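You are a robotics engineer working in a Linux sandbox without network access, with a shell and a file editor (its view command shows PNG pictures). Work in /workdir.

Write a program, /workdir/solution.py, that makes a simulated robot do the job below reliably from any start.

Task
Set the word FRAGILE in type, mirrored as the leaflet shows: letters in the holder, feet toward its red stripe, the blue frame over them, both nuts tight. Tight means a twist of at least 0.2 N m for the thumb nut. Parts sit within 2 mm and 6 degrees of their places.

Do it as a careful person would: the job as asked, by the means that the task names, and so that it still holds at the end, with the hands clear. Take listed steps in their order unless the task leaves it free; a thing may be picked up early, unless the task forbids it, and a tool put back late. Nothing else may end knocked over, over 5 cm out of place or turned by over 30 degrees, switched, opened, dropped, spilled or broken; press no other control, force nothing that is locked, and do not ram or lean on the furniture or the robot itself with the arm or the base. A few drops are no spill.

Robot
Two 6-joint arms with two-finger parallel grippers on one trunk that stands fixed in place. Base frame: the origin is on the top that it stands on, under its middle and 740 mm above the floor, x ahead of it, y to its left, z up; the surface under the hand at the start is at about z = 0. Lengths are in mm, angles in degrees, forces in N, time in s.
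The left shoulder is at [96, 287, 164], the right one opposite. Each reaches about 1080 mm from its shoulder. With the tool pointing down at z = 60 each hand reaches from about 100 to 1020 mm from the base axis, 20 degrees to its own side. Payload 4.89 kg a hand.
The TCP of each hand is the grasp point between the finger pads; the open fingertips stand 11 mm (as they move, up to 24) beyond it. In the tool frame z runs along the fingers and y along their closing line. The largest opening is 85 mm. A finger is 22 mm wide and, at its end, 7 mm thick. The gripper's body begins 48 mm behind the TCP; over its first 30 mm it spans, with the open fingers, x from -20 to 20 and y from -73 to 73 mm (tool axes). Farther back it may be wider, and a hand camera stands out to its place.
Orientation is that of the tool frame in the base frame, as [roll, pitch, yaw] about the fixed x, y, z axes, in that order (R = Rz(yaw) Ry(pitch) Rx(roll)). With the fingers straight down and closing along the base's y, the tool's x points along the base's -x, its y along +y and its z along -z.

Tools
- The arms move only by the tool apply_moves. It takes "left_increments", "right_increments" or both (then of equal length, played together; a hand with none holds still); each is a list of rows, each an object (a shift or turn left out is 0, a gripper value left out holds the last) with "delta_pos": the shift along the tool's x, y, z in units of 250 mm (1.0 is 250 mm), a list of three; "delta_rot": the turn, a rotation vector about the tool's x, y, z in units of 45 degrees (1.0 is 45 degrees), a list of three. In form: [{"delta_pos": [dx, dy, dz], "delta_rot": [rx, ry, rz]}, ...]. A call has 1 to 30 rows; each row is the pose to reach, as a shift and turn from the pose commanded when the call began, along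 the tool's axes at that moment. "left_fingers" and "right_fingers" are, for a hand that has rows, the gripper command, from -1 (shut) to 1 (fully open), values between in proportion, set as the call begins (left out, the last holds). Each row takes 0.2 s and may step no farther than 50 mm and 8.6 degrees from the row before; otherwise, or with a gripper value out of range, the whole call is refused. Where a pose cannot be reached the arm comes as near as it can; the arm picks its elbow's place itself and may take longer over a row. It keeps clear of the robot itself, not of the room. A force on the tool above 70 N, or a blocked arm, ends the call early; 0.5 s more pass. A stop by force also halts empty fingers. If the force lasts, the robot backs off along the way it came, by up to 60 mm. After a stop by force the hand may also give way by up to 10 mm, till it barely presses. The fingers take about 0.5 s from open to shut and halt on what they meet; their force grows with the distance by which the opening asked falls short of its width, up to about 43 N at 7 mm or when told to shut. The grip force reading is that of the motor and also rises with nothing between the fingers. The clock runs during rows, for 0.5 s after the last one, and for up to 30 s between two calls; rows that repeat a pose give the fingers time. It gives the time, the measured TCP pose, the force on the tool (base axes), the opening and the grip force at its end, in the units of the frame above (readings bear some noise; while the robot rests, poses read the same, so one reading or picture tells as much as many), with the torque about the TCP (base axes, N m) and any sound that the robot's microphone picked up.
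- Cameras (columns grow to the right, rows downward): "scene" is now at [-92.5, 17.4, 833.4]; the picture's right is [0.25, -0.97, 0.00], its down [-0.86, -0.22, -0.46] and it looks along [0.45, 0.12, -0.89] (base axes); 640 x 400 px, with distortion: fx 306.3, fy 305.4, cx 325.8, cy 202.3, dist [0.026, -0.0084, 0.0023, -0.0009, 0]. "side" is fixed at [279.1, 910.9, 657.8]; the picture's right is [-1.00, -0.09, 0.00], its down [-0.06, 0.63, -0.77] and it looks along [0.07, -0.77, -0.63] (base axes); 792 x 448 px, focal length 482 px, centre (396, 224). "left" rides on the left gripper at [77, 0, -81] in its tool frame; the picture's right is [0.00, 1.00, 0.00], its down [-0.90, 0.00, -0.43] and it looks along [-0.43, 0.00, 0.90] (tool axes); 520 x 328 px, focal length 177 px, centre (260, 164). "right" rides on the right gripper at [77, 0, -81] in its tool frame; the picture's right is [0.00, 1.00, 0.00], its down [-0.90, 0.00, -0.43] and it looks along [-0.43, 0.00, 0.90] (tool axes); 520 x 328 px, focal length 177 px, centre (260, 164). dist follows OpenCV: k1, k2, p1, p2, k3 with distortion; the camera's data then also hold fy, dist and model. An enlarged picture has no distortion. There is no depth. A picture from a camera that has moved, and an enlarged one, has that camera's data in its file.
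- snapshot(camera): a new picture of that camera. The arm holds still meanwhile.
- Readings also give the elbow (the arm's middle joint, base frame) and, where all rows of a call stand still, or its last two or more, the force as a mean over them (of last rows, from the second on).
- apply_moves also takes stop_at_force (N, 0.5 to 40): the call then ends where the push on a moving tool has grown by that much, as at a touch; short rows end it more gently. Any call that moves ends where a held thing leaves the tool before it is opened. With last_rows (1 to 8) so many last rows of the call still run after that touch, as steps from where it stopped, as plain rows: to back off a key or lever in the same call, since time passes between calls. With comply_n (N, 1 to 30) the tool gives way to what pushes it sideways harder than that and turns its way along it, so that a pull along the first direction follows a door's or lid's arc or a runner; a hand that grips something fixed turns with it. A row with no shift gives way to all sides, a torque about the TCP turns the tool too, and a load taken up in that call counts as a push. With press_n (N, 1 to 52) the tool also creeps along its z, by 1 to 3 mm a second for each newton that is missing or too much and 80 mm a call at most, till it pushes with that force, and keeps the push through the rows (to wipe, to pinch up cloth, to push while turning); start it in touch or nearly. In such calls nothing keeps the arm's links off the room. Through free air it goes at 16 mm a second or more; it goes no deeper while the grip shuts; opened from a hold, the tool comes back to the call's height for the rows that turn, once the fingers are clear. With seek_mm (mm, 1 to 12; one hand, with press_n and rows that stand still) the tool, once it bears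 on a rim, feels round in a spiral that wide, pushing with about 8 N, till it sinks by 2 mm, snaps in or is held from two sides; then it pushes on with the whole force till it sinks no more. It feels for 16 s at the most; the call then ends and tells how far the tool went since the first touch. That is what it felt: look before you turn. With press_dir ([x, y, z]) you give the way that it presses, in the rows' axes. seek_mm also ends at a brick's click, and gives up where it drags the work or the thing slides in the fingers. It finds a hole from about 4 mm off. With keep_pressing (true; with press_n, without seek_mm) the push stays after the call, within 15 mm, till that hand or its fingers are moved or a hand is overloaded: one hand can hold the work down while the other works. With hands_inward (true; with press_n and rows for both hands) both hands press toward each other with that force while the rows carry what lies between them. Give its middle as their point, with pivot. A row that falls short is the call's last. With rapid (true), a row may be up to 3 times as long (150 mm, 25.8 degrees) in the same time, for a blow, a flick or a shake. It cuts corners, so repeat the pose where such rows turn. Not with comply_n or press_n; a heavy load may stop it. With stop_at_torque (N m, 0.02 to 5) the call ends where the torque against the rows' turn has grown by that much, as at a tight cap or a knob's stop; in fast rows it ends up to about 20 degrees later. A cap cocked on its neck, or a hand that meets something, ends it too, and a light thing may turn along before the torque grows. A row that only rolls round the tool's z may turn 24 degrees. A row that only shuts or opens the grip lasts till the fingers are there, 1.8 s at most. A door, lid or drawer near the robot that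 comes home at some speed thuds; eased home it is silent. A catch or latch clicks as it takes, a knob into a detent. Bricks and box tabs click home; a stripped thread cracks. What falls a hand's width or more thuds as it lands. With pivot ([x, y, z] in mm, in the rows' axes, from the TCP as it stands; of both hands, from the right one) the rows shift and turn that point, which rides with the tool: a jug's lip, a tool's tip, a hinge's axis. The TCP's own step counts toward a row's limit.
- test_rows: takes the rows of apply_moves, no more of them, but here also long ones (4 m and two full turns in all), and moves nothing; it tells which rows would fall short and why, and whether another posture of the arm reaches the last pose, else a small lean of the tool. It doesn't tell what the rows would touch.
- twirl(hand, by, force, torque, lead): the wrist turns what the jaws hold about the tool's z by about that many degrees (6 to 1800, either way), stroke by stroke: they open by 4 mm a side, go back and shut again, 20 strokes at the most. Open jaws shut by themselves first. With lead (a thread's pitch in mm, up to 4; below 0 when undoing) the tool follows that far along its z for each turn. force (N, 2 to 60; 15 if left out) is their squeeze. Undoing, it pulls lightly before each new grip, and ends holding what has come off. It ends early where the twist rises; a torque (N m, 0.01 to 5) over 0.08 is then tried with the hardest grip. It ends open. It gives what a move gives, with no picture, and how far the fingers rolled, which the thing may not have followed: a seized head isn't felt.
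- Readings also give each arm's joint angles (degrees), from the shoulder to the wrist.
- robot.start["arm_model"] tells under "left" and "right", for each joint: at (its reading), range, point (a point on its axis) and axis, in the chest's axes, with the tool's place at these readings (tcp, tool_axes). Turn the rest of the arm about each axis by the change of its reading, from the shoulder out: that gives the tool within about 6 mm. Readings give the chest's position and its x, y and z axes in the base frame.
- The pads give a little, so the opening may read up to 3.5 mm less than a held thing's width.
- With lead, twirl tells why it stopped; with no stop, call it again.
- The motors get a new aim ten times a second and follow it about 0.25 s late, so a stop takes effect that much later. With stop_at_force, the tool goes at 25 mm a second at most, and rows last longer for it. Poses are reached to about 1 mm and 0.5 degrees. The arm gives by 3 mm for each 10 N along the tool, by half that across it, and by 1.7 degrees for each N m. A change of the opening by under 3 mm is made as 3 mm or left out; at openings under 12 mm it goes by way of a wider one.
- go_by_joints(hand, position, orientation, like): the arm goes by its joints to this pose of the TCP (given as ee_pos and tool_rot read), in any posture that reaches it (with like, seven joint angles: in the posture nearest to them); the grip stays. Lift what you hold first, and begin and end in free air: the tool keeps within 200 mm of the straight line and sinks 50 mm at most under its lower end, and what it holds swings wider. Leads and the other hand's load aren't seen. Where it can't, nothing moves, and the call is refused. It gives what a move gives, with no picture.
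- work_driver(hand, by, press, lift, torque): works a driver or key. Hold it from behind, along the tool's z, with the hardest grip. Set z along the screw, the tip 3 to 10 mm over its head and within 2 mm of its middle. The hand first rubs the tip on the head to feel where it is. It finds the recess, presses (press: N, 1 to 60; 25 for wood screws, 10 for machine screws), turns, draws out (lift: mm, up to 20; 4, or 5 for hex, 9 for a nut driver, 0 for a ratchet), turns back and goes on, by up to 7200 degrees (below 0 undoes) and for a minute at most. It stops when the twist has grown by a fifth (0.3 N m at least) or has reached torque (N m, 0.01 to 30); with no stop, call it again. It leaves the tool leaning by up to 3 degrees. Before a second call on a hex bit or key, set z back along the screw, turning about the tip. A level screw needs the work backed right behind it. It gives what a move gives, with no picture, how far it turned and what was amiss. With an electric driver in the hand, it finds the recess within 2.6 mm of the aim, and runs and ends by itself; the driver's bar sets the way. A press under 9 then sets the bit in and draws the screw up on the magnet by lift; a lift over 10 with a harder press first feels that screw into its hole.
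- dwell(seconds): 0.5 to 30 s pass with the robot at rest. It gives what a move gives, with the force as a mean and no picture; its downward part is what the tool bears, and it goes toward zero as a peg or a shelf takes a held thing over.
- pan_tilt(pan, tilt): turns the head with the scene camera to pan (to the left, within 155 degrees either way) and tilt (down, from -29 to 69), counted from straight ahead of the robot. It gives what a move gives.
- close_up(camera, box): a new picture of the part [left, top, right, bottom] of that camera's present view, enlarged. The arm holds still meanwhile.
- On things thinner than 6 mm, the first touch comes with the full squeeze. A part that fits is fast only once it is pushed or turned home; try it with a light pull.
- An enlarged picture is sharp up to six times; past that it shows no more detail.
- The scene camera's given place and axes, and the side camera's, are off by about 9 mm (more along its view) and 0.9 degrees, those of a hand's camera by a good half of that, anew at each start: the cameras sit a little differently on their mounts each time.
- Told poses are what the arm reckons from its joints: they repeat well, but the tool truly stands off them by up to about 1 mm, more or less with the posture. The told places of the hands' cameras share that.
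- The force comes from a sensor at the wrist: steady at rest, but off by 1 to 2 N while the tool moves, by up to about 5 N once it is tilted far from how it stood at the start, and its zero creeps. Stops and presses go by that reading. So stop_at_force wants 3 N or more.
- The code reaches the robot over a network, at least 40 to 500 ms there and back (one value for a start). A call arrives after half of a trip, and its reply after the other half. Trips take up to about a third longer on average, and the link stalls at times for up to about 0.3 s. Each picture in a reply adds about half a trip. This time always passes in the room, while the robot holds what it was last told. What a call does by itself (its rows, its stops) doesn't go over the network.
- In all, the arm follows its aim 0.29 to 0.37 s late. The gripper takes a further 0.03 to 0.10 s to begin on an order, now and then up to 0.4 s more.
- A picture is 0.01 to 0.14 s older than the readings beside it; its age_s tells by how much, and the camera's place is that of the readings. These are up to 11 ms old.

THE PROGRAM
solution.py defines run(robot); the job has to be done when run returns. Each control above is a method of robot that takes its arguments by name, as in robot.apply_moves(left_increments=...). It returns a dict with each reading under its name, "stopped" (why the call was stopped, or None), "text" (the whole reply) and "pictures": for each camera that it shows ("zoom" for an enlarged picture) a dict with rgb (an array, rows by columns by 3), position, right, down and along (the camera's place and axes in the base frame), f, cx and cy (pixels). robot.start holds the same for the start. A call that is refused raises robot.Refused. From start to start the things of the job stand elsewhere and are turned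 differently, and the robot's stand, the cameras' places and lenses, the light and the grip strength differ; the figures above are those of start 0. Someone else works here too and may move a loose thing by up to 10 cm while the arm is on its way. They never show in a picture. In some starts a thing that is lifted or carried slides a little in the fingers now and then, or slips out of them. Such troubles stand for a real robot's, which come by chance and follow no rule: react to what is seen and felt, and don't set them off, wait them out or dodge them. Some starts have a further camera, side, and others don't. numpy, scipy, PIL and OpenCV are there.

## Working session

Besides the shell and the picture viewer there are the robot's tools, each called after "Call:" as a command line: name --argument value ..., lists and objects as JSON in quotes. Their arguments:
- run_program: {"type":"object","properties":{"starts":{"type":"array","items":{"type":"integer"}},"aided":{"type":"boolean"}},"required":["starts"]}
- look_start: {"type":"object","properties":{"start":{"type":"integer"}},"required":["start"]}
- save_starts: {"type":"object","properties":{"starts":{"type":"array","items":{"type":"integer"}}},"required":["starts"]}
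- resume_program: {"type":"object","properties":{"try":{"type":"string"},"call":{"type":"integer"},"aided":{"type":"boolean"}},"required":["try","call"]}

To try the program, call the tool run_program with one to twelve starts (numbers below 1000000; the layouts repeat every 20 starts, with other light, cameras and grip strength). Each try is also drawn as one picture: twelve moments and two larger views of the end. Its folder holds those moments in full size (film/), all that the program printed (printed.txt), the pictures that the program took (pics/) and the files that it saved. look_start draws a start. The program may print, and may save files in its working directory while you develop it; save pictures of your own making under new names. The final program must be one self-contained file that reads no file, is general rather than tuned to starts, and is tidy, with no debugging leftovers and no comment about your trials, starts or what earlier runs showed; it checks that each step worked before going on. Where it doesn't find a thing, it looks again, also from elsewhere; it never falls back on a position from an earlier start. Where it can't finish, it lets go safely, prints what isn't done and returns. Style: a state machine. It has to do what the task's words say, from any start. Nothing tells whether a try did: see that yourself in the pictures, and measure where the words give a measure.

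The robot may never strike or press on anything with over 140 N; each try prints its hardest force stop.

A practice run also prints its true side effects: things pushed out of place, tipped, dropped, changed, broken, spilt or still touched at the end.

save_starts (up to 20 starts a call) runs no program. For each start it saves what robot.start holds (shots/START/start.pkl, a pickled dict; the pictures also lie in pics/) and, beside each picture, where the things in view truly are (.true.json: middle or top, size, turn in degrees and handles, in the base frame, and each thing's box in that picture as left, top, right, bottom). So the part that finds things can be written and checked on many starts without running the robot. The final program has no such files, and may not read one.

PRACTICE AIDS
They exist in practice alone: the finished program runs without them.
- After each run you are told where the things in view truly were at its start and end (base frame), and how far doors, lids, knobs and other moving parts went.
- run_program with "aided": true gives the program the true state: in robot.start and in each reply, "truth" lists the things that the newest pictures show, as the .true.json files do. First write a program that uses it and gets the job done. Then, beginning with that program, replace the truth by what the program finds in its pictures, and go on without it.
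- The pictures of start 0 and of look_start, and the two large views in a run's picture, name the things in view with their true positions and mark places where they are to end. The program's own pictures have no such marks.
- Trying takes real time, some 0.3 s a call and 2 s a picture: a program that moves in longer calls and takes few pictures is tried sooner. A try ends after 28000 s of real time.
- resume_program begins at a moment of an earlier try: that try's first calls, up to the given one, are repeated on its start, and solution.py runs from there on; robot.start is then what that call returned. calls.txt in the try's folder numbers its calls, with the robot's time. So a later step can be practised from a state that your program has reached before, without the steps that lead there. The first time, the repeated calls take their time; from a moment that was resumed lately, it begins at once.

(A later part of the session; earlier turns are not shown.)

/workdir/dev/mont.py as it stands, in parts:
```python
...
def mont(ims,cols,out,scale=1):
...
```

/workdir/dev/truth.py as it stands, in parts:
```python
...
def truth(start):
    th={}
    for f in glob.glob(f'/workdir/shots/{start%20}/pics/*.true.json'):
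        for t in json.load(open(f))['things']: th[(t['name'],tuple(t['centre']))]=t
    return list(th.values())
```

```bash
cd /workdir; cat dev/parts/50_arm.py dev/x3run.py
```

```text
# ---------------------------------------------------------------- the arms

UPPER_ARM, FOREARM, WRIST_LINK, WRIST_OFFSET, HAND_LENGTH = 425.0, 392.0, 100.0, 134.0, 242.0
OPEN = 85.0
SAFE_HEIGHT = 360.0
FINGER = ((0, 11, 7), (8, 11, 8), (16, 12, 14), (26, 14, 20), (38, 14, 26), (50, 20, 34), (62, 20, 40))
HAND = [(0, y, -66, 24) for y in (-48, -24, 0, 24, 48)] + [(0, 0, z, 46) for z in (-105, -145, -190)] + [
    (82, 0, -96, 34), (-42, 0, -105, 28)]


def hand_balls(opening):
    """The hand as balls (x, y, z, radius) in the tool frame."""
    fingers = [(x * wide, side * (opening / 2 + y * thick), finger_reach(opening) - back, 0)
               for back, wide, thick in FINGER for x in (-1, 0, 1) for y in (0, 0.5, 1) for side in (-1, 1)]
    return np.array(fingers + HAND, float)


class Room:
    """Obstacles as rounded boxes: (pose, half sizes, radius)."""

    def __init__(self, blocks):
        back = np.array([inv(pose) for pose, _, _ in blocks])
        self.turns, self.shifts = back[:, :3, :3], back[:, :3, 3:]
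        self.halves = np.array([half for _, half, _ in blocks], float)[..., None]
        self.radii = np.array([radius for _, _, radius in blocks], float)[:, None]

    def clearance(self, balls):
        out = np.abs(self.turns @ balls[:, :3].T + self.shifts) - self.halves
        distance = np.sqrt((np.maximum(out, 0) ** 2).sum(1)) + np.minimum(out.max(1), 0)
        return (distance - self.radii - balls[:, 3]).min()


class Link:
    """The robot and its latest readings."""

    def __init__(self, robot):
        self.robot, self.reading = robot, robot.start

    def call(self, control, **arguments):
        self.reading = getattr(self.robot, control)(**arguments)
        return self.reading['stopped']


class Arm:
    def __init__(self, link, name):
        self.link, self.name = link, name
        self.side = 1 if name == 'right' else -1
        start = link.robot.start
        self.shoulder = np.add(start['arm_model'][name]['point'][0], start['chest position'])
        self.aim = self.pose
        self.camera = Camera(link.robot, name, lambda: self.pose)
        self.calibrated = False

    @property
    def pose(self):
        pose = shift(*self.link.reading[self.name + '_ee_pos'])
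        pose[:3, :3] = Rotation.from_euler('xyz', self.link.reading[self.name + '_tool_rot'], degrees=True).as_matrix()
        return pose

    @property
    def opening(self):
        return self.link.reading[self.name + '_width']

    @property
    def parking(self):
        ahead = level(-150 * self.side)
        place = self.shoulder + 380 * ahead + self.side * WRIST_OFFSET * cross(Z, ahead)
        return self.rolled(np.r_[place[:2], SAFE_HEIGHT], -Z, 0)

    def plane(self, place, along):
        """The wrist's centre, the heading of the arm's plane and the direction of the wrist link in it."""
        wrist = place - HAND_LENGTH * along
        x, y, _ = wrist - self.shoulder
        heading = np.degrees(np.arctan2(y, x) - self.side * np.arcsin(min(WRIST_OFFSET / np.hypot(x, y), 1)))
        return wrist, heading, unit(cross(along, level(heading + 90)))

    def roll(self, pose):
        """The angle of the last joint."""
        link = self.plane(pose[:3, 3], pose[:3, 2])[2]
        return np.degrees(np.arctan2(link @ pose[:3, 1], -link @ pose[:3, 0]))

    def rolled(self, place, along, roll):
        return axes(-self.plane(place, along)[2], along, place) @ turn(Z, roll)

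    def posture(self, pose):
        """The wrist's centre, heading, the forearm's end in the arm's plane and its distance from the shoulder."""
        wrist, heading, link = self.plane(pose[:3, 3], pose[:3, 2])
        end = wrist - WRIST_LINK * link - self.side * WRIST_OFFSET * level(heading + 90)
        return wrist, heading, end, length(end - self.shoulder)

    def strain(self, pose):
        """How awkward a pose is for this arm; infinite where it is out of reach."""
        _, heading, end, stretch = self.posture(pose)
        lean, roll = angle(pose[:3, 2], -Z), abs(self.roll(pose))
        behind = (end - self.shoulder) @ level(heading) < 20
        if behind or not 162 < stretch < 800 or lean > 66 or roll > 169 or abs(heading) > 165:
            return np.inf
        return (lean / 30) ** 2 + max(0, 215 - stretch) / 25 + max(0, stretch - 740) / 30 + max(0, roll - 150) / 20

    def link_balls(self, pose):
        """Wrist and forearm, and the upper arm, as balls in the base frame."""
        wrist, heading, end, stretch = self.posture(pose)
        along, aside = (end - self.shoulder) / stretch, level(heading + 90)
        run = np.clip((stretch ** 2 + UPPER_ARM ** 2 - FOREARM ** 2) / (2 * stretch), 0, UPPER_ARM)
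        elbow = self.shoulder + run * along + np.sqrt(UPPER_ARM ** 2 - run ** 2) * cross(along, aside)
        offset = self.side * WRIST_OFFSET * aside
        lower = np.vstack([wrist, end + offset, np.linspace(end, elbow, 7)])
        upper = np.linspace(self.shoulder, elbow, 7) + offset
        return np.c_[lower, np.full(9, 55)], np.c_[upper, np.full(7, 66)]

    def balls(self, pose, hand):
        return np.vstack([np.c_[moved(pose, hand[:, :3]), hand[:, 3]], self.link_balls(pose)[0]])

    def path(self, start, end, arc=False, step=45.0):
        """Poses for rows from one pose to another, straight or round the arm's base, within the wrist's range."""
        rolls = self.roll(start), self.roll(end)
        polar = [np.log(complex(*(pose[:3, 3] - self.shoulder)[:2])) for pose in (start, end)]
        steady = gap(start, end)[1] < 20 and abs(rolls[1] - rolls[0]) < 90 and not arc
        rotation = untwist(inv(start) @ end) * [0, 0, 0, 1, 1, 1]

        def at(share):
            between = start + share * (end - start)
            place = between[:3, 3]
            if steady:
                return shift(*(place - start[:3, 3])) @ start @ twist(share * rotation)
            if arc:
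                spot = np.exp(polar[0] + share * (polar[1] - polar[0]))
                place[:2] = self.shoulder[:2] + [spot.real, spot.imag]
            return self.rolled(place, unit(between[:3, 2]), rolls[0] + share * (rolls[1] - rolls[0]))

        shares = np.linspace(0, 1, 2 if steady else 17)
        samples = [at(share) for share in shares]
        rows = np.cumsum([0] + [max(*np.divide(gap(a, b), (step, 7.6)), 1e-6) for a, b in zip(samples, samples[1:])])
        count = int(np.ceil(rows[-1]))
        return [at(share) for share in np.interp(np.arange(1, count + 1) / count * rows[-1], rows, shares)]

    def rows(self, poses):
        rows, rotation = [], np.zeros(3)
        for pose in poses:
            step = untwist(inv(self.aim) @ pose)
            rotation = min((step[3:], step[3:] - 360 * unit(step[3:])), key=lambda way: length(way - rotation))
            rows.append({'delta_pos': (step[:3] / 250).tolist(), 'delta_rot': (rotation / 45).tolist()})
        return {self.name + '_increments': rows}

    def can_follow(self, poses):
        """Asks the robot whether it gets through these poses without meeting itself."""
        chosen = poses[::-1][::len(poses) // 24 + 1][::-1]
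        try:
            return 'every row is in reach' in self.link.robot.test_rows(**self.rows(chosen))
        except self.link.robot.Refused:
            return False

    def settle(self, aim):
        """Keeps track of the commanded pose, from which the rows count and which the readings only round."""
        pose = self.pose
        step = untwist(inv(aim) @ pose)
        step[:3] *= 1 if length(step[:3]) > 1.3 else 0.3
        step[3:] *= 1 if length(step[3:]) > 0.8 else 0.3
        self.aim = aim @ twist(step)

    def follow(self, poses, opening=None, **options):
        """Plays the poses as rows; gives the reason if the robot stopped early."""
        if opening is not None:
            options[self.name + '_fingers'] = opening / 42.5 - 1
        for first in range(0, len(poses), 20):
            part = poses[first:first + 20]
            stopped = self.link.call('apply_moves', **self.rows(part), **options)
            self.settle(part[-1])
            if stopped or gap(self.pose, part[-1])[0] > 15:
                return stopped or 'the arm fell short'
        return None

    def go(self, pose, step=45.0, **options):
        return self.follow(self.path(self.aim, pose, step=step), **options)

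    def set_fingers(self, opening):
        return self.follow([self.aim] * 3, opening)

    def route(self, start, end, room, hand):
        """The lowest clear way between two poses as a list of legs, or None."""
        margin = min(16, room.clearance(self.balls(start, hand)) - 2, room.clearance(self.balls(end, hand)) - 2)
        for height, arc in itertools.product((0, 110, 150, 210, 290, SAFE_HEIGHT), (False, True)):
            corners = [start, raised(start, height), raised(end, height), end]
            legs = [self.path(a, b, arc and k == 1) for k, (a, b) in enumerate(zip(corners, corners[1:]))
                    if max(gap(a, b)) > 0.01]
            poses = [start] + sum(legs, [])
            halves = [shift(*(b - a)[:3, 3] / 2) @ a for a, b in zip(poses, poses[1:])]
            if all(np.isfinite(self.strain(pose)) for pose in poses[2:]) and all(
                    room.clearance(self.balls(pose, hand)) >= margin for pose in poses[1:] + halves[1:-1]):
                return legs
        return None


import pickle
LOG=open('log.txt','w')
def print(*a): LOG.write(' '.join(map(str,a))+'\n'); LOG.flush()
def block(t):
    return shift(*t['centre'])@turn(Z,t['yaw']), np.array(t['size'])/2, 0
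def run(robot):
    link=Link(robot); arms={n:Arm(link,n) for n in ('left','right')}
    world={}
    def note(tr):
        for t in tr:
            k=t['name']
            if k=='thumb nut':
                o=[q for q in world if q.startswith(k) and length(np.subtract(world[q]['centre'],t['centre']))<15]
                k=o[0] if o else k+str(len(world))
            world[k]=t
    note(robot.start['truth'])
    legs={n:a.path(a.aim,raised(a.aim,SAFE_HEIGHT))+a.path(raised(a.aim,SAFE_HEIGHT),a.parking,True) for n,a in arms.items()}
    N=max(map(len,legs.values())); legs={n:p+[p[-1]]*(N-len(p)) for n,p in legs.items()}
    for i in range(0,N,20):
        print(link.call('apply_moves',**arms['left'].rows(legs['left'][i:i+20]),**arms['right'].rows(legs['right'][i:i+20])))
        for n,a in arms.items(): a.settle(legs[n][i:i+20][-1])
    robot.pan_tilt(pan=0,tilt=62)
    head=Camera(robot,'scene',lambda:np.eye(4))
    r=robot.snapshot(camera='scene'); note(r['truth'])
    D=dict(start=robot.start['truth'],wide=r['pictures']['scene'],truth=list(world.values()),tiles=[],views=[])
    def keep(v,**kw): return dict(rgb=v.rgb,told=v.told,focal=v.focal,centre=v.centre,**kw)
    spots=np.array([[x,y,0] for x in range(0,661,30) for y in range(-510,631,30)]); uv=head.pixels(spots)
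    lo,hi=np.maximum(uv.min(0),0),np.minimum(uv.max(0),head.size)
    zoom=min(6,1600/head.focal); size=head.size/zoom; lap=70*head.focal/950
    n=np.ceil((hi-lo-lap)/(size-lap)).astype(int)
    for v in np.linspace(lo[1]+size[1]/2,hi[1]-size[1]/2,n[1]):
        for u in np.linspace(lo[0]+size[0]/2,hi[0]-size[0]/2,n[0]):
            if (np.abs(uv-[u,v])<(size-lap)/2).all(1).any(): D['tiles'].append(keep(head.enlarge(np.array([u,v]),zoom)))
    print(n,len(D['tiles']))
    def room(arm):
        B=[(shift(z=-500),(3000,3000,500),0),(shift(-40,0,300),(20,0,500),50)]
        for k,t in world.items():
            if k=='type leaflet':
                B.append((shift(*t['centre'])@turn(Z,t['yaw']+90)@shift(-96,0,-133)@turn(Y,-57)@shift(160,0,-100),(160,210,100),0))
            elif 'board' not in k and 'leaflet' not in k: B.append(block(t))
        for a in arms.values():
            B.append((shift(*a.shoulder)@shift(z=-80),(0,0,80),80))
            if a is not arm: B+=[(shift(*b[:3]),(0,0,0),b[3]) for b in np.vstack(a.link_balls(a.aim))]
        return Room(B)
    hand=hand_balls(OPEN)
    def travel(arm,T):
        legs=arm.route(arm.aim,T,room(arm),hand)
        if legs is None: print('no route'); return False
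        if not legs: return True
        if not arm.can_follow(sum(legs,[])): ps=sum(legs,[]); print('refused',arm.name,np.round(T[:3,3]),round(arm.posture(T)[3]),round(angle(T[:3,2],-Z)),robot.test_rows(**arm.rows(ps[::-1][::len(ps)//24+1][::-1]))['text']); return False
        for leg in legs:
            s=arm.follow(leg)
            if s: print('STOP',s)
        print('   dev',np.round(gap(T,arm.pose),2),np.round(gap(T,arm.aim),2))
        return True
    def options(arm,target,dist,pref):
        out=[]; eye=arm.camera.mount[:3,3]
        for yaw,lean,beta in itertools.product(range(0,360,15),(0,-20,20),(15,30,45)):
            T=axes(level(yaw),-Z,(0,0,0))@turn(Y,lean); ray=T[:3,:3]@[-np.sin(np.radians(beta)),0,np.cos(np.radians(beta))]
            T[:3,3]=target-dist*ray-T[:3,:3]@eye
            c=arm.strain(T)+pref(T,ray,beta)+abs(arm.roll(T)-arm.roll(arm.aim))/400
            if np.isfinite(c): out.append((c,T))
        return sorted(out,key=lambda o:o[0])
    def look(arm,target,dist,pref,zoom,tag):
        R=room(arm); tries=0
        for c,T in options(arm,target,dist,pref):
            if R.clearance(arm.balls(T,hand))<15: continue
            tries+=1
            if travel(arm,T):
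                cam=arm.camera; size=cam.size/zoom; corner=np.clip(cam.pixels(target)-size/2,0,cam.size-size-.01)
                r=robot.close_up(camera=arm.name,box=np.r_[corner,corner+size].tolist()); p=r['pictures']['zoom']; note(r['truth'])
                D['views'].append(dict(rgb=p['rgb'],told=camera_pose(p),focal=p['f'],centre=(p['cx'],p['cy']),tag=tag,hand=arm.name,tool=arm.pose,truth=r['truth'],target=target))
                print(tag,arm.name,round(c,2),round(link.reading['time_s']))
                return True
            if tries>4: break
        print('NO LOOK',tag); return False
    h=world['type holder']; H=shift(*h['centre'][:2])@turn(Z,h['yaw'])
    parts=[k for k in world if k.startswith(('letter','thumb','clamp frame'))]
    def best(k):
        t=np.array(world[k]['centre'])
        return min(arms,key=lambda n:(options(arms[n],t,175,lambda T,r,b:b/30)+[(99,0)])[0][0]+length(t-arms[n].shoulder)/1000)
    who={k:best(k) for k in parts}
    for n,arm in arms.items():
        ways=sorted(range(4),key=lambda k:-arm.roll(axes(level(h['yaw']+90*k),-Z,h['centre'])))
        for k in ways:
            d=level(h['yaw']+90*k); x=(-85,-85,85,85)[k] if k%2 else (85 if k==0 else -85)
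            look(arm,moved(H,[x,0,20]),190,lambda T,r,b:angle(T[:3,0],d)/10+abs(b-30)/10,1.6,'holder')
        for k in sorted([k for k in parts if who[k]==n],key=lambda k:world[k]['centre'][1]):
            t=np.array(world[k]['centre'])
            if 'frame' in k: look(arm,t,240,lambda T,r,b:b/30+abs(T[0,0])*3,1.3,k); continue
            look(arm,t,175,lambda T,r,b:b/30,2.4,k)
            if world[k]['tilt']>30:
                for s in (0,180):
                    d=level(world[k]['yaw']+s+90*(0 if world[k]['tilt']>60 else 1)+30)
                    look(arm,np.array(world[k]['centre']),200,lambda T,r,b:-6*(r@d),2.6,k)
        travel(arm,arm.parking)
    pickle.dump(D,open('data.pkl','wb'))
```

```bash
cd /workdir; cat dev/ds.py dev/refit.py dev/t13.py dev/t10.py dev/truth.py dev/mont.py; ls runs | tail -30
```

```text
import glob,pickle,sys,numpy as np,cv2,time
from mont import mont
def load_code(upto=99):
    src=''.join(open(f).read() for f in sorted(glob.glob('/workdir/dev/parts/*.py')) if int(f.split('/')[-1][:2])<=upto)
    open('/tmp/sol.py','w').write(src); sys.path.insert(0,'/tmp')
    import sol; return sol
FILES={int(f.split('start')[1].split('/')[0]):f for f in sorted(glob.glob('/workdir/runs/*/data.pkl'))}
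class Cam:
    def __init__(s): s.error=np.eye(4)
def data(sol,s):
    D=pickle.load(open(FILES[s],'rb')); D['cams']={n:Cam() for n in('scene','left','right')}
    for d in D['tiles']+D['views']: d['view']=sol.View(d['rgb'],d['told'],d['focal'],d['centre'],D['cams'][d.get('hand','scene')])
    D['all']={}
    for t in D['truth']+[t for v in D['views'] for t in v['truth']]: D['all'].setdefault((t['name'],tuple(np.round(np.array(t['centre'])/15)) if 'nut' in t['name'] else 0),t)
    return D
def proj(d,P):
    q=(np.atleast_2d(P)-d['told'][:3,3])@d['told'][:3,:3]
    return q[:,:2]/q[:,2:]*d['focal']+d['centre']
def crop(rgb,uv,r):
    return cv2.getRectSubPix(np.ascontiguousarray(rgb[...,::-1]),(2*r,2*r),(float(uv[0]),float(uv[1])))
def draw(sol,d,items,k=1,gain=True):
    im=d['rgb'][...,::-1].astype(np.float32)
    if gain: im=255*np.clip(im/np.percentile(im,99),0,1)**0.75
    im=cv2.resize(np.ascontiguousarray(im.astype(np.uint8)),None,fx=k,fy=k,interpolation=cv2.INTER_CUBIC)
    for (shape,pose,*sc),col in zip(items,[(0,0,255),(0,255,255),(255,0,255)]*9):
        P,_,w=shape.outline(pose,d['view'],*sc)
        for u in d['view'].pixels(sol.moved(pose,P))*k-0.5: cv2.circle(im,(int(u[0]*16),int(u[1]*16)),10,col,-1,cv2.LINE_AA,4)
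    return im
def calibrated(sol,s):
    """dataset with finger-calibrated hand cameras and screens"""
    D=data(sol,s); mount=sol.twist(np.array([77.08,0,-81.61,-19.99,-19.99,88.37])); scr=sol.finger_screen(85.)
    for n in('left','right'):
        cam=D['cams'][n]; cam.mount=sol.twist(np.mean([sol.untwist(sol.inv(d['tool'])@d['told']) for d in D['views'] if d['hand']==n],0)); cam.spread=[5,5,5,.6,.6,.6]
        d=[d for d in D['views'] if d['tag']=='holder' and d['hand']==n][0]
        D[n+'share']=sol.calibrate(sol.View(d['rgb'],d['told'],d['focal'],d['centre'],cam),85.)
    D['cams']['scene'].spread=[20,20,20,.08,.08,.9]
    for d in D['views']: d['view'].screens=[(scr,d['view'].tool)]
    return D
from ds import *
sol=load_code(); from sol import *
np.set_printoptions(suppress=True,linewidth=200)
def score(S,items,sig=0.3):
    tot=0
    for view,pose,*sc in items:
        P,st,w=S.outline(pose,view,*sc)
        if len(P)<4: continue
        _,_,off,stg=edge_offsets(view,moved(pose,P),st@pose[:3,:3].T,0.9)
        tot+=(w*stg*np.exp(-.5*(off/sig)**2)).sum()/w.sum()
    return tot/len(items)
def descend(make,p,items,steps,names=None,sig=0.3):
    p=np.array(p,float); best=score(make(p),items,sig)
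    for h in steps:
        for k in range(len(p)):
            for d in (h,-h):
                moved_=False
                while True:
                    q=p.copy(); q[k]+=d
                    try: v=score(make(q),items,sig)
                    except Exception: break
                    if v>best+1e-4: best,p,moved_=v,q,True
                    else: break
                if moved_: break
        print(h,round(best,4),p.round(2),flush=True)
    return p
from refit import *
from multiprocessing import Pool
cv2.setNumThreads(1)
CAL=pickle.load(open('data/cal.pkl','rb'))
def one(s):
    out=[];ims=[];E=[]
    D=calibrated(sol,s); V=[d['view'] for d in D['tiles']]; head=D['cams']['scene']; O=Overview(V); t0=time.time()
    sl,L=O.leaflet(); hid=O.covered(moved(L,[(x,y,z) for x,z in((0,0),(173,266)) for y in(-210,210)]),6)
    sh,H=O.bar(O.pale&~hid,140,30,14); H0=CAL[s]['Hright']; hs=SHAPES['holder']
    if H[:3,0]@H0[:3,0]<0: H=H@turn(Z,180)
    v=O.view_of(H[:3,3]); f=locate(hs,H,v,10,(-3,-1.5,0,1.5,3),spread=(5,5,10,.01,.01,2))
    head.error=inv(v.told)@H0@inv(f.pose)@v.told
    f2=fit(hs,H0,V,FIXED,(2,1.5,1,1,.7,.7),camera=head)
    O=Overview(V); sl,L=O.leaflet(); hid=O.covered(moved(L,[(x,y,z) for x,z in((0,0),(173,266)) for y in(-210,210)]),6)
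    sf,F=O.bar(O.blue&~hid,136,24,22); F=shift(z=18)@F
    hid|=O.covered(moved(F,SHAPES['frame'].corners),3)|O.covered(moved(H0,hs.corners[:8]),1)
    C=O.candidates(hid); found=[]; none=[]
    for c in C:
        if any(length((x.middle-c)[:2])<16 for x in found): continue
        x=recognise(O.view_of(c),c,26,[y.middle for y in found])
        if x and not any(length((x.middle-y.middle)[:2])<15 for y in found): found.append(x)
        elif not x: none.append(c)
    T=[t for t in D['all'].values() if t['name'].startswith(('letter','thumb'))]; used=set()
    out.append(f"{s} share {f.share:.2f} {f2.share:.2f} err {untwist(head.error).round(1)} cands {len(C)} none {len(none)} t {time.time()-t0:.0f}")
    def show(c,x,tag):
        v=O.view_of(c); d=[d for d in D['tiles'] if d['view'] is v][0]; im=draw(sol,d,[(SHAPES[x.kind],x.pose)] if x else [],2)
        im=cv2.getRectSubPix(im,(200,200),tuple(map(float,2*v.pixels(c)))); cv2.putText(im,f"{s} {tag}",(2,14),0,.5,(255,255,255)); ims.append(im)
    for t in T:
        name='nut' if 'nut' in t['name'] else t['name'][7].upper(); c=np.array(t['centre'])
        k=int(np.argmin([length((x.middle-c)[:2]) for x in found])); x=found[k]; e=x.middle-c
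        if length(e[:2])>14: out.append(f"   MISSED {name} {t['tilt']} nearest cand {min(length((q-c)[:2]) for q in C):.0f}"); show(c,None,'miss'); continue
        used.add(k); E.append(e)
        if x.kind!=name or abs(angle(x.pose[:3,2],Z)-t['tilt'])>12: out.append(f"   {name} {t['tilt']} -> {x.kind} {angle(x.pose[:3,2],Z):.0f} {x.share:.2f} {x.evidence:.0f}"); show(c,x,name)
    for k,x in enumerate(found):
        if k not in used: out.append(f"   FALSE {x.kind} {x.middle.round()} {x.share:.2f} {x.evidence:.0f}"); show(x.middle,x,'false')
    out[0]+=f" maxerr {np.abs(E).max(0).round(1)}"
    return out,ims
R=Pool(2).map(one,list(FILES)); ims=sum((r[1] for r in R),[]); print('\n'.join(sum((r[0] for r in R),[])))
mont(ims[:48],8,'/tmp/v/a.png')
from refit import *
import sys
from multiprocessing import Pool
cv2.setNumThreads(1)
def one(s):
    ims=[];out=[];st=[]
    D=calibrated(sol,s)
    for k,d in enumerate(D['views']):
        if not d['tag'].startswith(('letter','thumb')): continue
        t=min(d['truth'],key=lambda t:length(np.array(t['centre'])-d['target'])); t0=time.time()
        spot=np.array(t['centre'])+np.random.RandomState(s+k).uniform(-6,6,3)
        b=recognise(d['view'],spot,14); name='nut' if 'nut' in t['name'] else t['name'][7].upper()
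        if b is None: out.append(f"{s} {k} {name} {t['tilt']} NONE"); bad=True; it=[]
        else:
            e=b.middle-t['centre']; tilt=angle(b.pose[:3,2],Z); it=[(SHAPES[b.kind],b.pose)]
            bad=(b.kind!=name and not(b.kind=='letter' and t['tilt']>60)) or length(e[:2])>2.5 or abs(e[2])>3 or abs(tilt-t['tilt'])>4
            st.append((b.kind,b.share,b.evidence,*e))
            if bad or '-v' in sys.argv: out.append(' '.join(map(str,(s,k,name,t['tilt'],'->',b.kind,round(tilt),e.round(1),round(b.share,2),round(b.evidence),round(time.time()-t0,1)))))
        if bad:
            im=draw(sol,d,it,2); c=cv2.getRectSubPix(im,(300,300),tuple(map(float,2*proj(d,d['target'])[0]))); cv2.putText(c,f"{s} {k}",(2,14),0,.5,(255,255,255)); ims.append(c)
    return out,ims,st
R=Pool(2).map(one,list(FILES)); ims=sum((r[1] for r in R),[]); print('\n'.join(sum((r[0] for r in R),[]))); st=sum((r[2] for r in R),[])
for ks in('FRAGILEPT',['nut'],['letter']):
    A=np.array([x[1:] for x in st if x[0] in list(ks)]); print(ks,len(A),np.percentile(A[:,0],[0,10,50]).round(2),np.percentile(A[:,1],[0,10,50]).round(),A[:,2:].mean(0).round(1),A[:,2:].std(0).round(1))
mont(ims[:25],5,'/tmp/v/a.png')
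import json,glob
def truth(start):
    th={}
    for f in glob.glob(f'/workdir/shots/{start%20}/pics/*.true.json'):
        for t in json.load(open(f))['things']: th[(t['name'],tuple(t['centre']))]=t
    return list(th.values())
import sys,cv2,numpy as np
def mont(ims,cols,out,scale=1):
    ims=[cv2.imread(i) if isinstance(i,str) else i for i in ims]
    h=max(i.shape[0] for i in ims); w=max(i.shape[1] for i in ims)
    rows=(len(ims)+cols-1)//cols
    M=np.zeros((rows*h,cols*w,3),np.uint8)
    for k,i in enumerate(ims):
        if i.ndim==2: i=cv2.cvtColor(i,cv2.COLOR_GRAY2BGR)
        M[k//cols*h:k//cols*h+i.shape[0],k%cols*w:k%cols*w+i.shape[1]]=i
    if scale!=1: M=cv2.resize(M,None,fx=scale,fy=scale,interpolation=cv2.INTER_CUBIC if scale>1 else cv2.INTER_AREA)
    cv2.imwrite(out,M)
if __name__=='__main__':
    mont(sys.argv[3:],int(sys.argv[1]),'/tmp/v/a.png',float(sys.argv[2]))
006_start0
007_start2
008_start0
009_start0
010_start21
010_start22
010_start26
010_start28
010_start30
010_start39
011_start0
012_start0
013_start0
014_start101
014_start108
014_start110
014_start115
015_start101
016_start100
016_start102
016_start103
016_start104
016_start105
016_start106
016_start107
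016_start109
016_start111
016_start112
016_start113
016_start116
```

```bash
cd /workdir; cat dev/x2run.py; echo ------; cat dev/x4run.py; ls runs/011_start0 runs/013_start0; cat shots/1/pics/000_scene.true.json | head -c 3000
```

```text
def run(robot):
    b=Bot(robot); S=[]
    H=shift(304,74,0)@turn(UP,76)
    a=b.right
    O=shift(430,170,0)@turn(UP,148); P=H@shift(72,0,14)
    G=min([down([0,0,37.7],s) for s in (0,180)],key=lambda G:max(abs(a.roll(O@G)),abs(a.roll(P@G))))
    a.over(O@shift(0,0,50)@G,300); a.go(O@G,step=20); grip(a,0); a.over(P@shift(0,0,45)@G,130); a.go(P@shift(0,0,12)@G); lower(a,49,6,1.5); say(b,a,'in'); grip(a,36); a.rise(130)
    O=shift(328,-135,18); P=H@shift(0,0,22)
    G,P=min([(down([0,0,23],s),P@turn(UP,t)) for s in (0,180) for t in (0,180)],key=lambda g:max(abs(a.roll(O@g[0])),abs(a.roll(g[1]@g[0]))))
    grip(a,62,1); a.over(O@shift(0,0,50)@G,130); a.go(O@G,step=20); grip(a,0); say(b,a,'grip')
    a.over(P@shift(0,0,40)@G,130); say(b,a,'hover')
    S.append(dict(tag='fh',pic=b.snap('right'),pos=b.last['right_ee_pos'],rot=b.last['right_tool_rot'],hand='right'))
    S.append(shot(b,a,apply(a.pose,[123,0,20]),2.5,'fh1'))
    S.append(shot(b,a,apply(a.pose,[70,0,20]),2,'fh2'))
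    S.append(shot(b,a,apply(a.pose,[-100,0,20]),4,'fh3'))
    a.go(P@shift(0,0,30)@G); lower(a,42,8,2); say(b,a,'in'); b.last=robot.dwell(seconds=0.5); say(b,a,' ')
    S.append(shot(b,a,apply(a.pose,[100,0,20]),2,'fin'))
    grip(a,62); a.rise(130)
    pickle.dump(S,open('views.pkl','wb'))
    for (x,y,yaw),s in (((288,-220,90),-1),((339,-230,9),1)):
        O=shift(x,y,6); P=H@shift(s*123,0,40)
        grip(a,42,1)
        a.over(down([x,y,90],yaw+15),130);  a.go(down([x,y,6+3+24.1],yaw+15),step=20); grip(a,0); say(b,a,'grip')
        S.append(shot(b,a,apply(a.pose,[0,0,20]),3,'ngrip'))
        p=P[:3,3]; T=a.rolled(p+[0,0,27.1+25],-UP,0)
        a.over(T,130); S.append(shot(b,a,apply(a.pose,[0,0,35]),3,'nhover'))
        a.go(at(T,72)); lower(a,55,5,1); say(b,a,'on'); S.append(shot(b,a,apply(a.pose,[0,0,22]),3,'non'))
        for i in range(4):
            b.last=r=robot.twirl(hand='right',by=1800,lead=1,torque=0.3); say(b,a,'twirl'); print(r['text'][:400].split('time_s')[0], {k:v for k,v in r.items() if not k.startswith(('left','right','chest','text','truth'))})
            S.append(shot(b,a,p,3,'ntw'))
            pickle.dump(S,open('views.pkl','wb'))
            if r['stopped']: break
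        a.rise(130)
------
def run(robot):
    link=Link(robot); a=Arm(link,'left')
    a.go(raised(a.aim,360)); a.follow(a.path(a.aim,a.parking,True))
    for roll in (60,120,160,-160):
        T=a.rolled(np.array([380.,108,300]),-Z,roll); poses=a.path(a.aim,T,True)
        for unwrap in (0,1):
            rows=a.rows(poses[::-1][::len(poses)//24+1][::-1]); prev=np.zeros(3)
            if unwrap:
                for r in rows['left_increments']:
                    v=np.array(r['delta_rot']); v=min((v+k*8*unit(v) for k in (0,-1)),key=lambda w:length(w-prev)); prev=v; r['delta_rot']=v.tolist()
            try: r=robot.test_rows(**rows); print(roll,unwrap,r['text'][:260],[k for k in r])
            except robot.Refused as e: print(roll,unwrap,'REF',str(e)[:200])
runs/011_start0:
calls.txt
film
film.png
pics
printed.txt
solution.py
views.pkl

runs/013_start0:
calls.txt
film
film.png
pics
printed.txt
solution.py
views.pkl
{"time_s": 0.0, "things": [{"name": "type holder", "centre": [389.0, 22.0, 20.0], "size": [280.0, 56.0, 40.0], "yaw": -72.0, "tilt": 0, "foot_top_z": [0.0, 40.0], "box": [307, 197, 393, 221]}, {"name": "letter g type", "centre": [272.0, 30.0, 18.0], "size": [21.0, 36.0, 36.0], "yaw": -32.0, "tilt": 0, "foot_top_z": [0.0, 36.0], "box": [336, 232, 348, 246]}, {"name": "letter e type", "centre": [434.0, 427.0, 22.0], "size": [21.0, 36.0, 36.0], "yaw": 19.0, "tilt": 13, "foot_top_z": [0.0, 44.0], "box": [231, 172, 243, 184]}, {"name": "letter i type", "centre": [373.0, 371.0, 24.0], "size": [21.0, 36.0, 36.0], "yaw": -30.0, "tilt": 0, "foot_top_z": [6.0, 42.0], "box": [240, 188, 253, 202]}, {"name": "letter r type", "centre": [360.0, 298.0, 24.0], "size": [21.0, 36.0, 36.0], "yaw": 142.0, "tilt": 0, "foot_top_z": [6.0, 42.0], "box": [260, 195, 273, 208]}, {"name":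 "letter f type", "centre": [289.0, 462.0, 18.0], "size": [21.0, 36.0, 36.0], "yaw": -83.0, "tilt": 0, "foot_top_z": [0.0, 36.0], "box": [206, 207, 217, 220]}, {"name": "letter l type", "centre": [531.0, 332.0, 18.0], "size": [21.0, 36.0, 36.0], "yaw": 34.0, "tilt": 0, "foot_top_z": [0.0, 36.0], "box": [265, 155, 277, 167]}, {"name": "letter a type", "centre": [347.0, 196.0, 10.0], "size": [21.0, 36.0, 36.0], "yaw": 111.0, "tilt": 90, "foot_top_z": [0.0, 21.0], "box": [289, 206, 301, 218]}, {"name": "clamp frame", "centre": [378.0, -185.0, 22.0], "size": [272.0, 48.0, 8.0], "yaw": 0.0, "tilt": 0, "foot_top_z": [18.0, 26.0], "box": [404, 184, 422, 261]}, {"name": "thumb nut", "centre": [338.0, -270.0, 13.0], "size": [26.0, 26.0, 13.0], "yaw": 90.0, "tilt": 0, "foot_top_z": [6.0, 19.0], "box": [435, 232, 445, 240]}, {"name": "thumb nut", "centre": [412.0, -248.0, 13.0], "size": [26.0, 26.0, 13.0], "yaw": -61.0, "tilt": 0, "foot_top_z": [6.0, 19.0], "box": [427, 211, 436, 219]}, {"name": "type leaflet", "centre": [623.0, 40.0, 133.0], "size": [420.0, 193.0, 265.0], "yaw": -90.0, "tilt": 0, "foot_top_z": [0.0, 266.0], "box": [292, 78, 423, 184]}, {"name": "letter p type", "centre": [426.0, 263.0, 24.0], "size": [21.0, 36.0, 36.0], "yaw": -87.0, "tilt": 0, "foot_top_z": [6.0, 42.0], "box": [277, 180, 286, 193]}, {"name": "type board", "centre": [365.0, 320.0, 3.0], "size": [190.0, 200.0, 6.0], "yaw": -89.0, "tilt": 0, "foot_top_z": [0.0, 6.0], "box": [224, 175, 295, 233]}, {"name": "clamp board", "centre": [378.0, -225.0, 9.0], "size": [170.0, 300.0, 18.0], "yaw": -90.0, "tilt": 0, "foot_top_z": [0.0, 18.0], "box": [395, 183, 453, 274]}, {"name": "letter t type", "centre": [304.0, 377.0, 24.0], "size": [21.0, 36.0, 36.0], "yaw": -92.0, "tilt": 0, "foot_top_z": [6.0, 42.0], "box":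 [231, 206, 243, 220]}]}
```

View /workdir/start0/pics/000_scene.png

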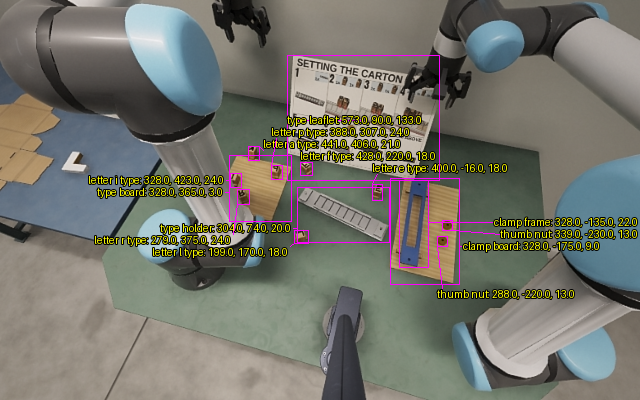

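```bash
cd /workdir/dev; cat > lay.py <<'E'
from truth import truth
import numpy as np,cv2
from mont import mont
ims=[]
for s in range(20):
    im=np.full((400,560,3),255,np.uint8)
    def px(p): return (int(300-p[1]*0.5),int(385-p[0]*0.5))
    for t in sorted(truth(s),key=lambda t:-t['size'][0]*t['size'][1]):
        c=np.array(t['centre'][:2]);a=np.radians(t['yaw']);R=np.array([[np.cos(a),-np.sin(a)],[np.sin(a),np.cos(a)]])
        P=[px(c+R@(np.array(t['size'][:2])/2*k)) for k in((1,1),(1,-1),(-1,-1),(-1,1))]
        col=(0,0,255) if t['tilt']>25 else (0,140,255) if t['tilt']>3 else (0,0,0)
        cv2.polylines(im,[np.array(P)],True,col,1)
        if 'letter' in t['name']: cv2.putText(im,t['name'][7].upper(),(px(c)[0]-4,px(c)[1]+4),0,.4,(200,0,0))
    for y in(420,-420): cv2.circle(im,px((60,y)),38,(128,128,128))
    cv2.putText(im,str(s),(5,20),0,.7,(0,0,0)); cv2.rectangle(im,(0,0),(559,399),(0,0,0)); ims.append(im)
mont(ims[:12],3,'/tmp/v/a.png'); mont(ims[12:],3,'/tmp/v/b.png')
E
mkdir -p /tmp/v; rm -f /tmp/v/a.png; python lay.py
```

```text
(no output)
```

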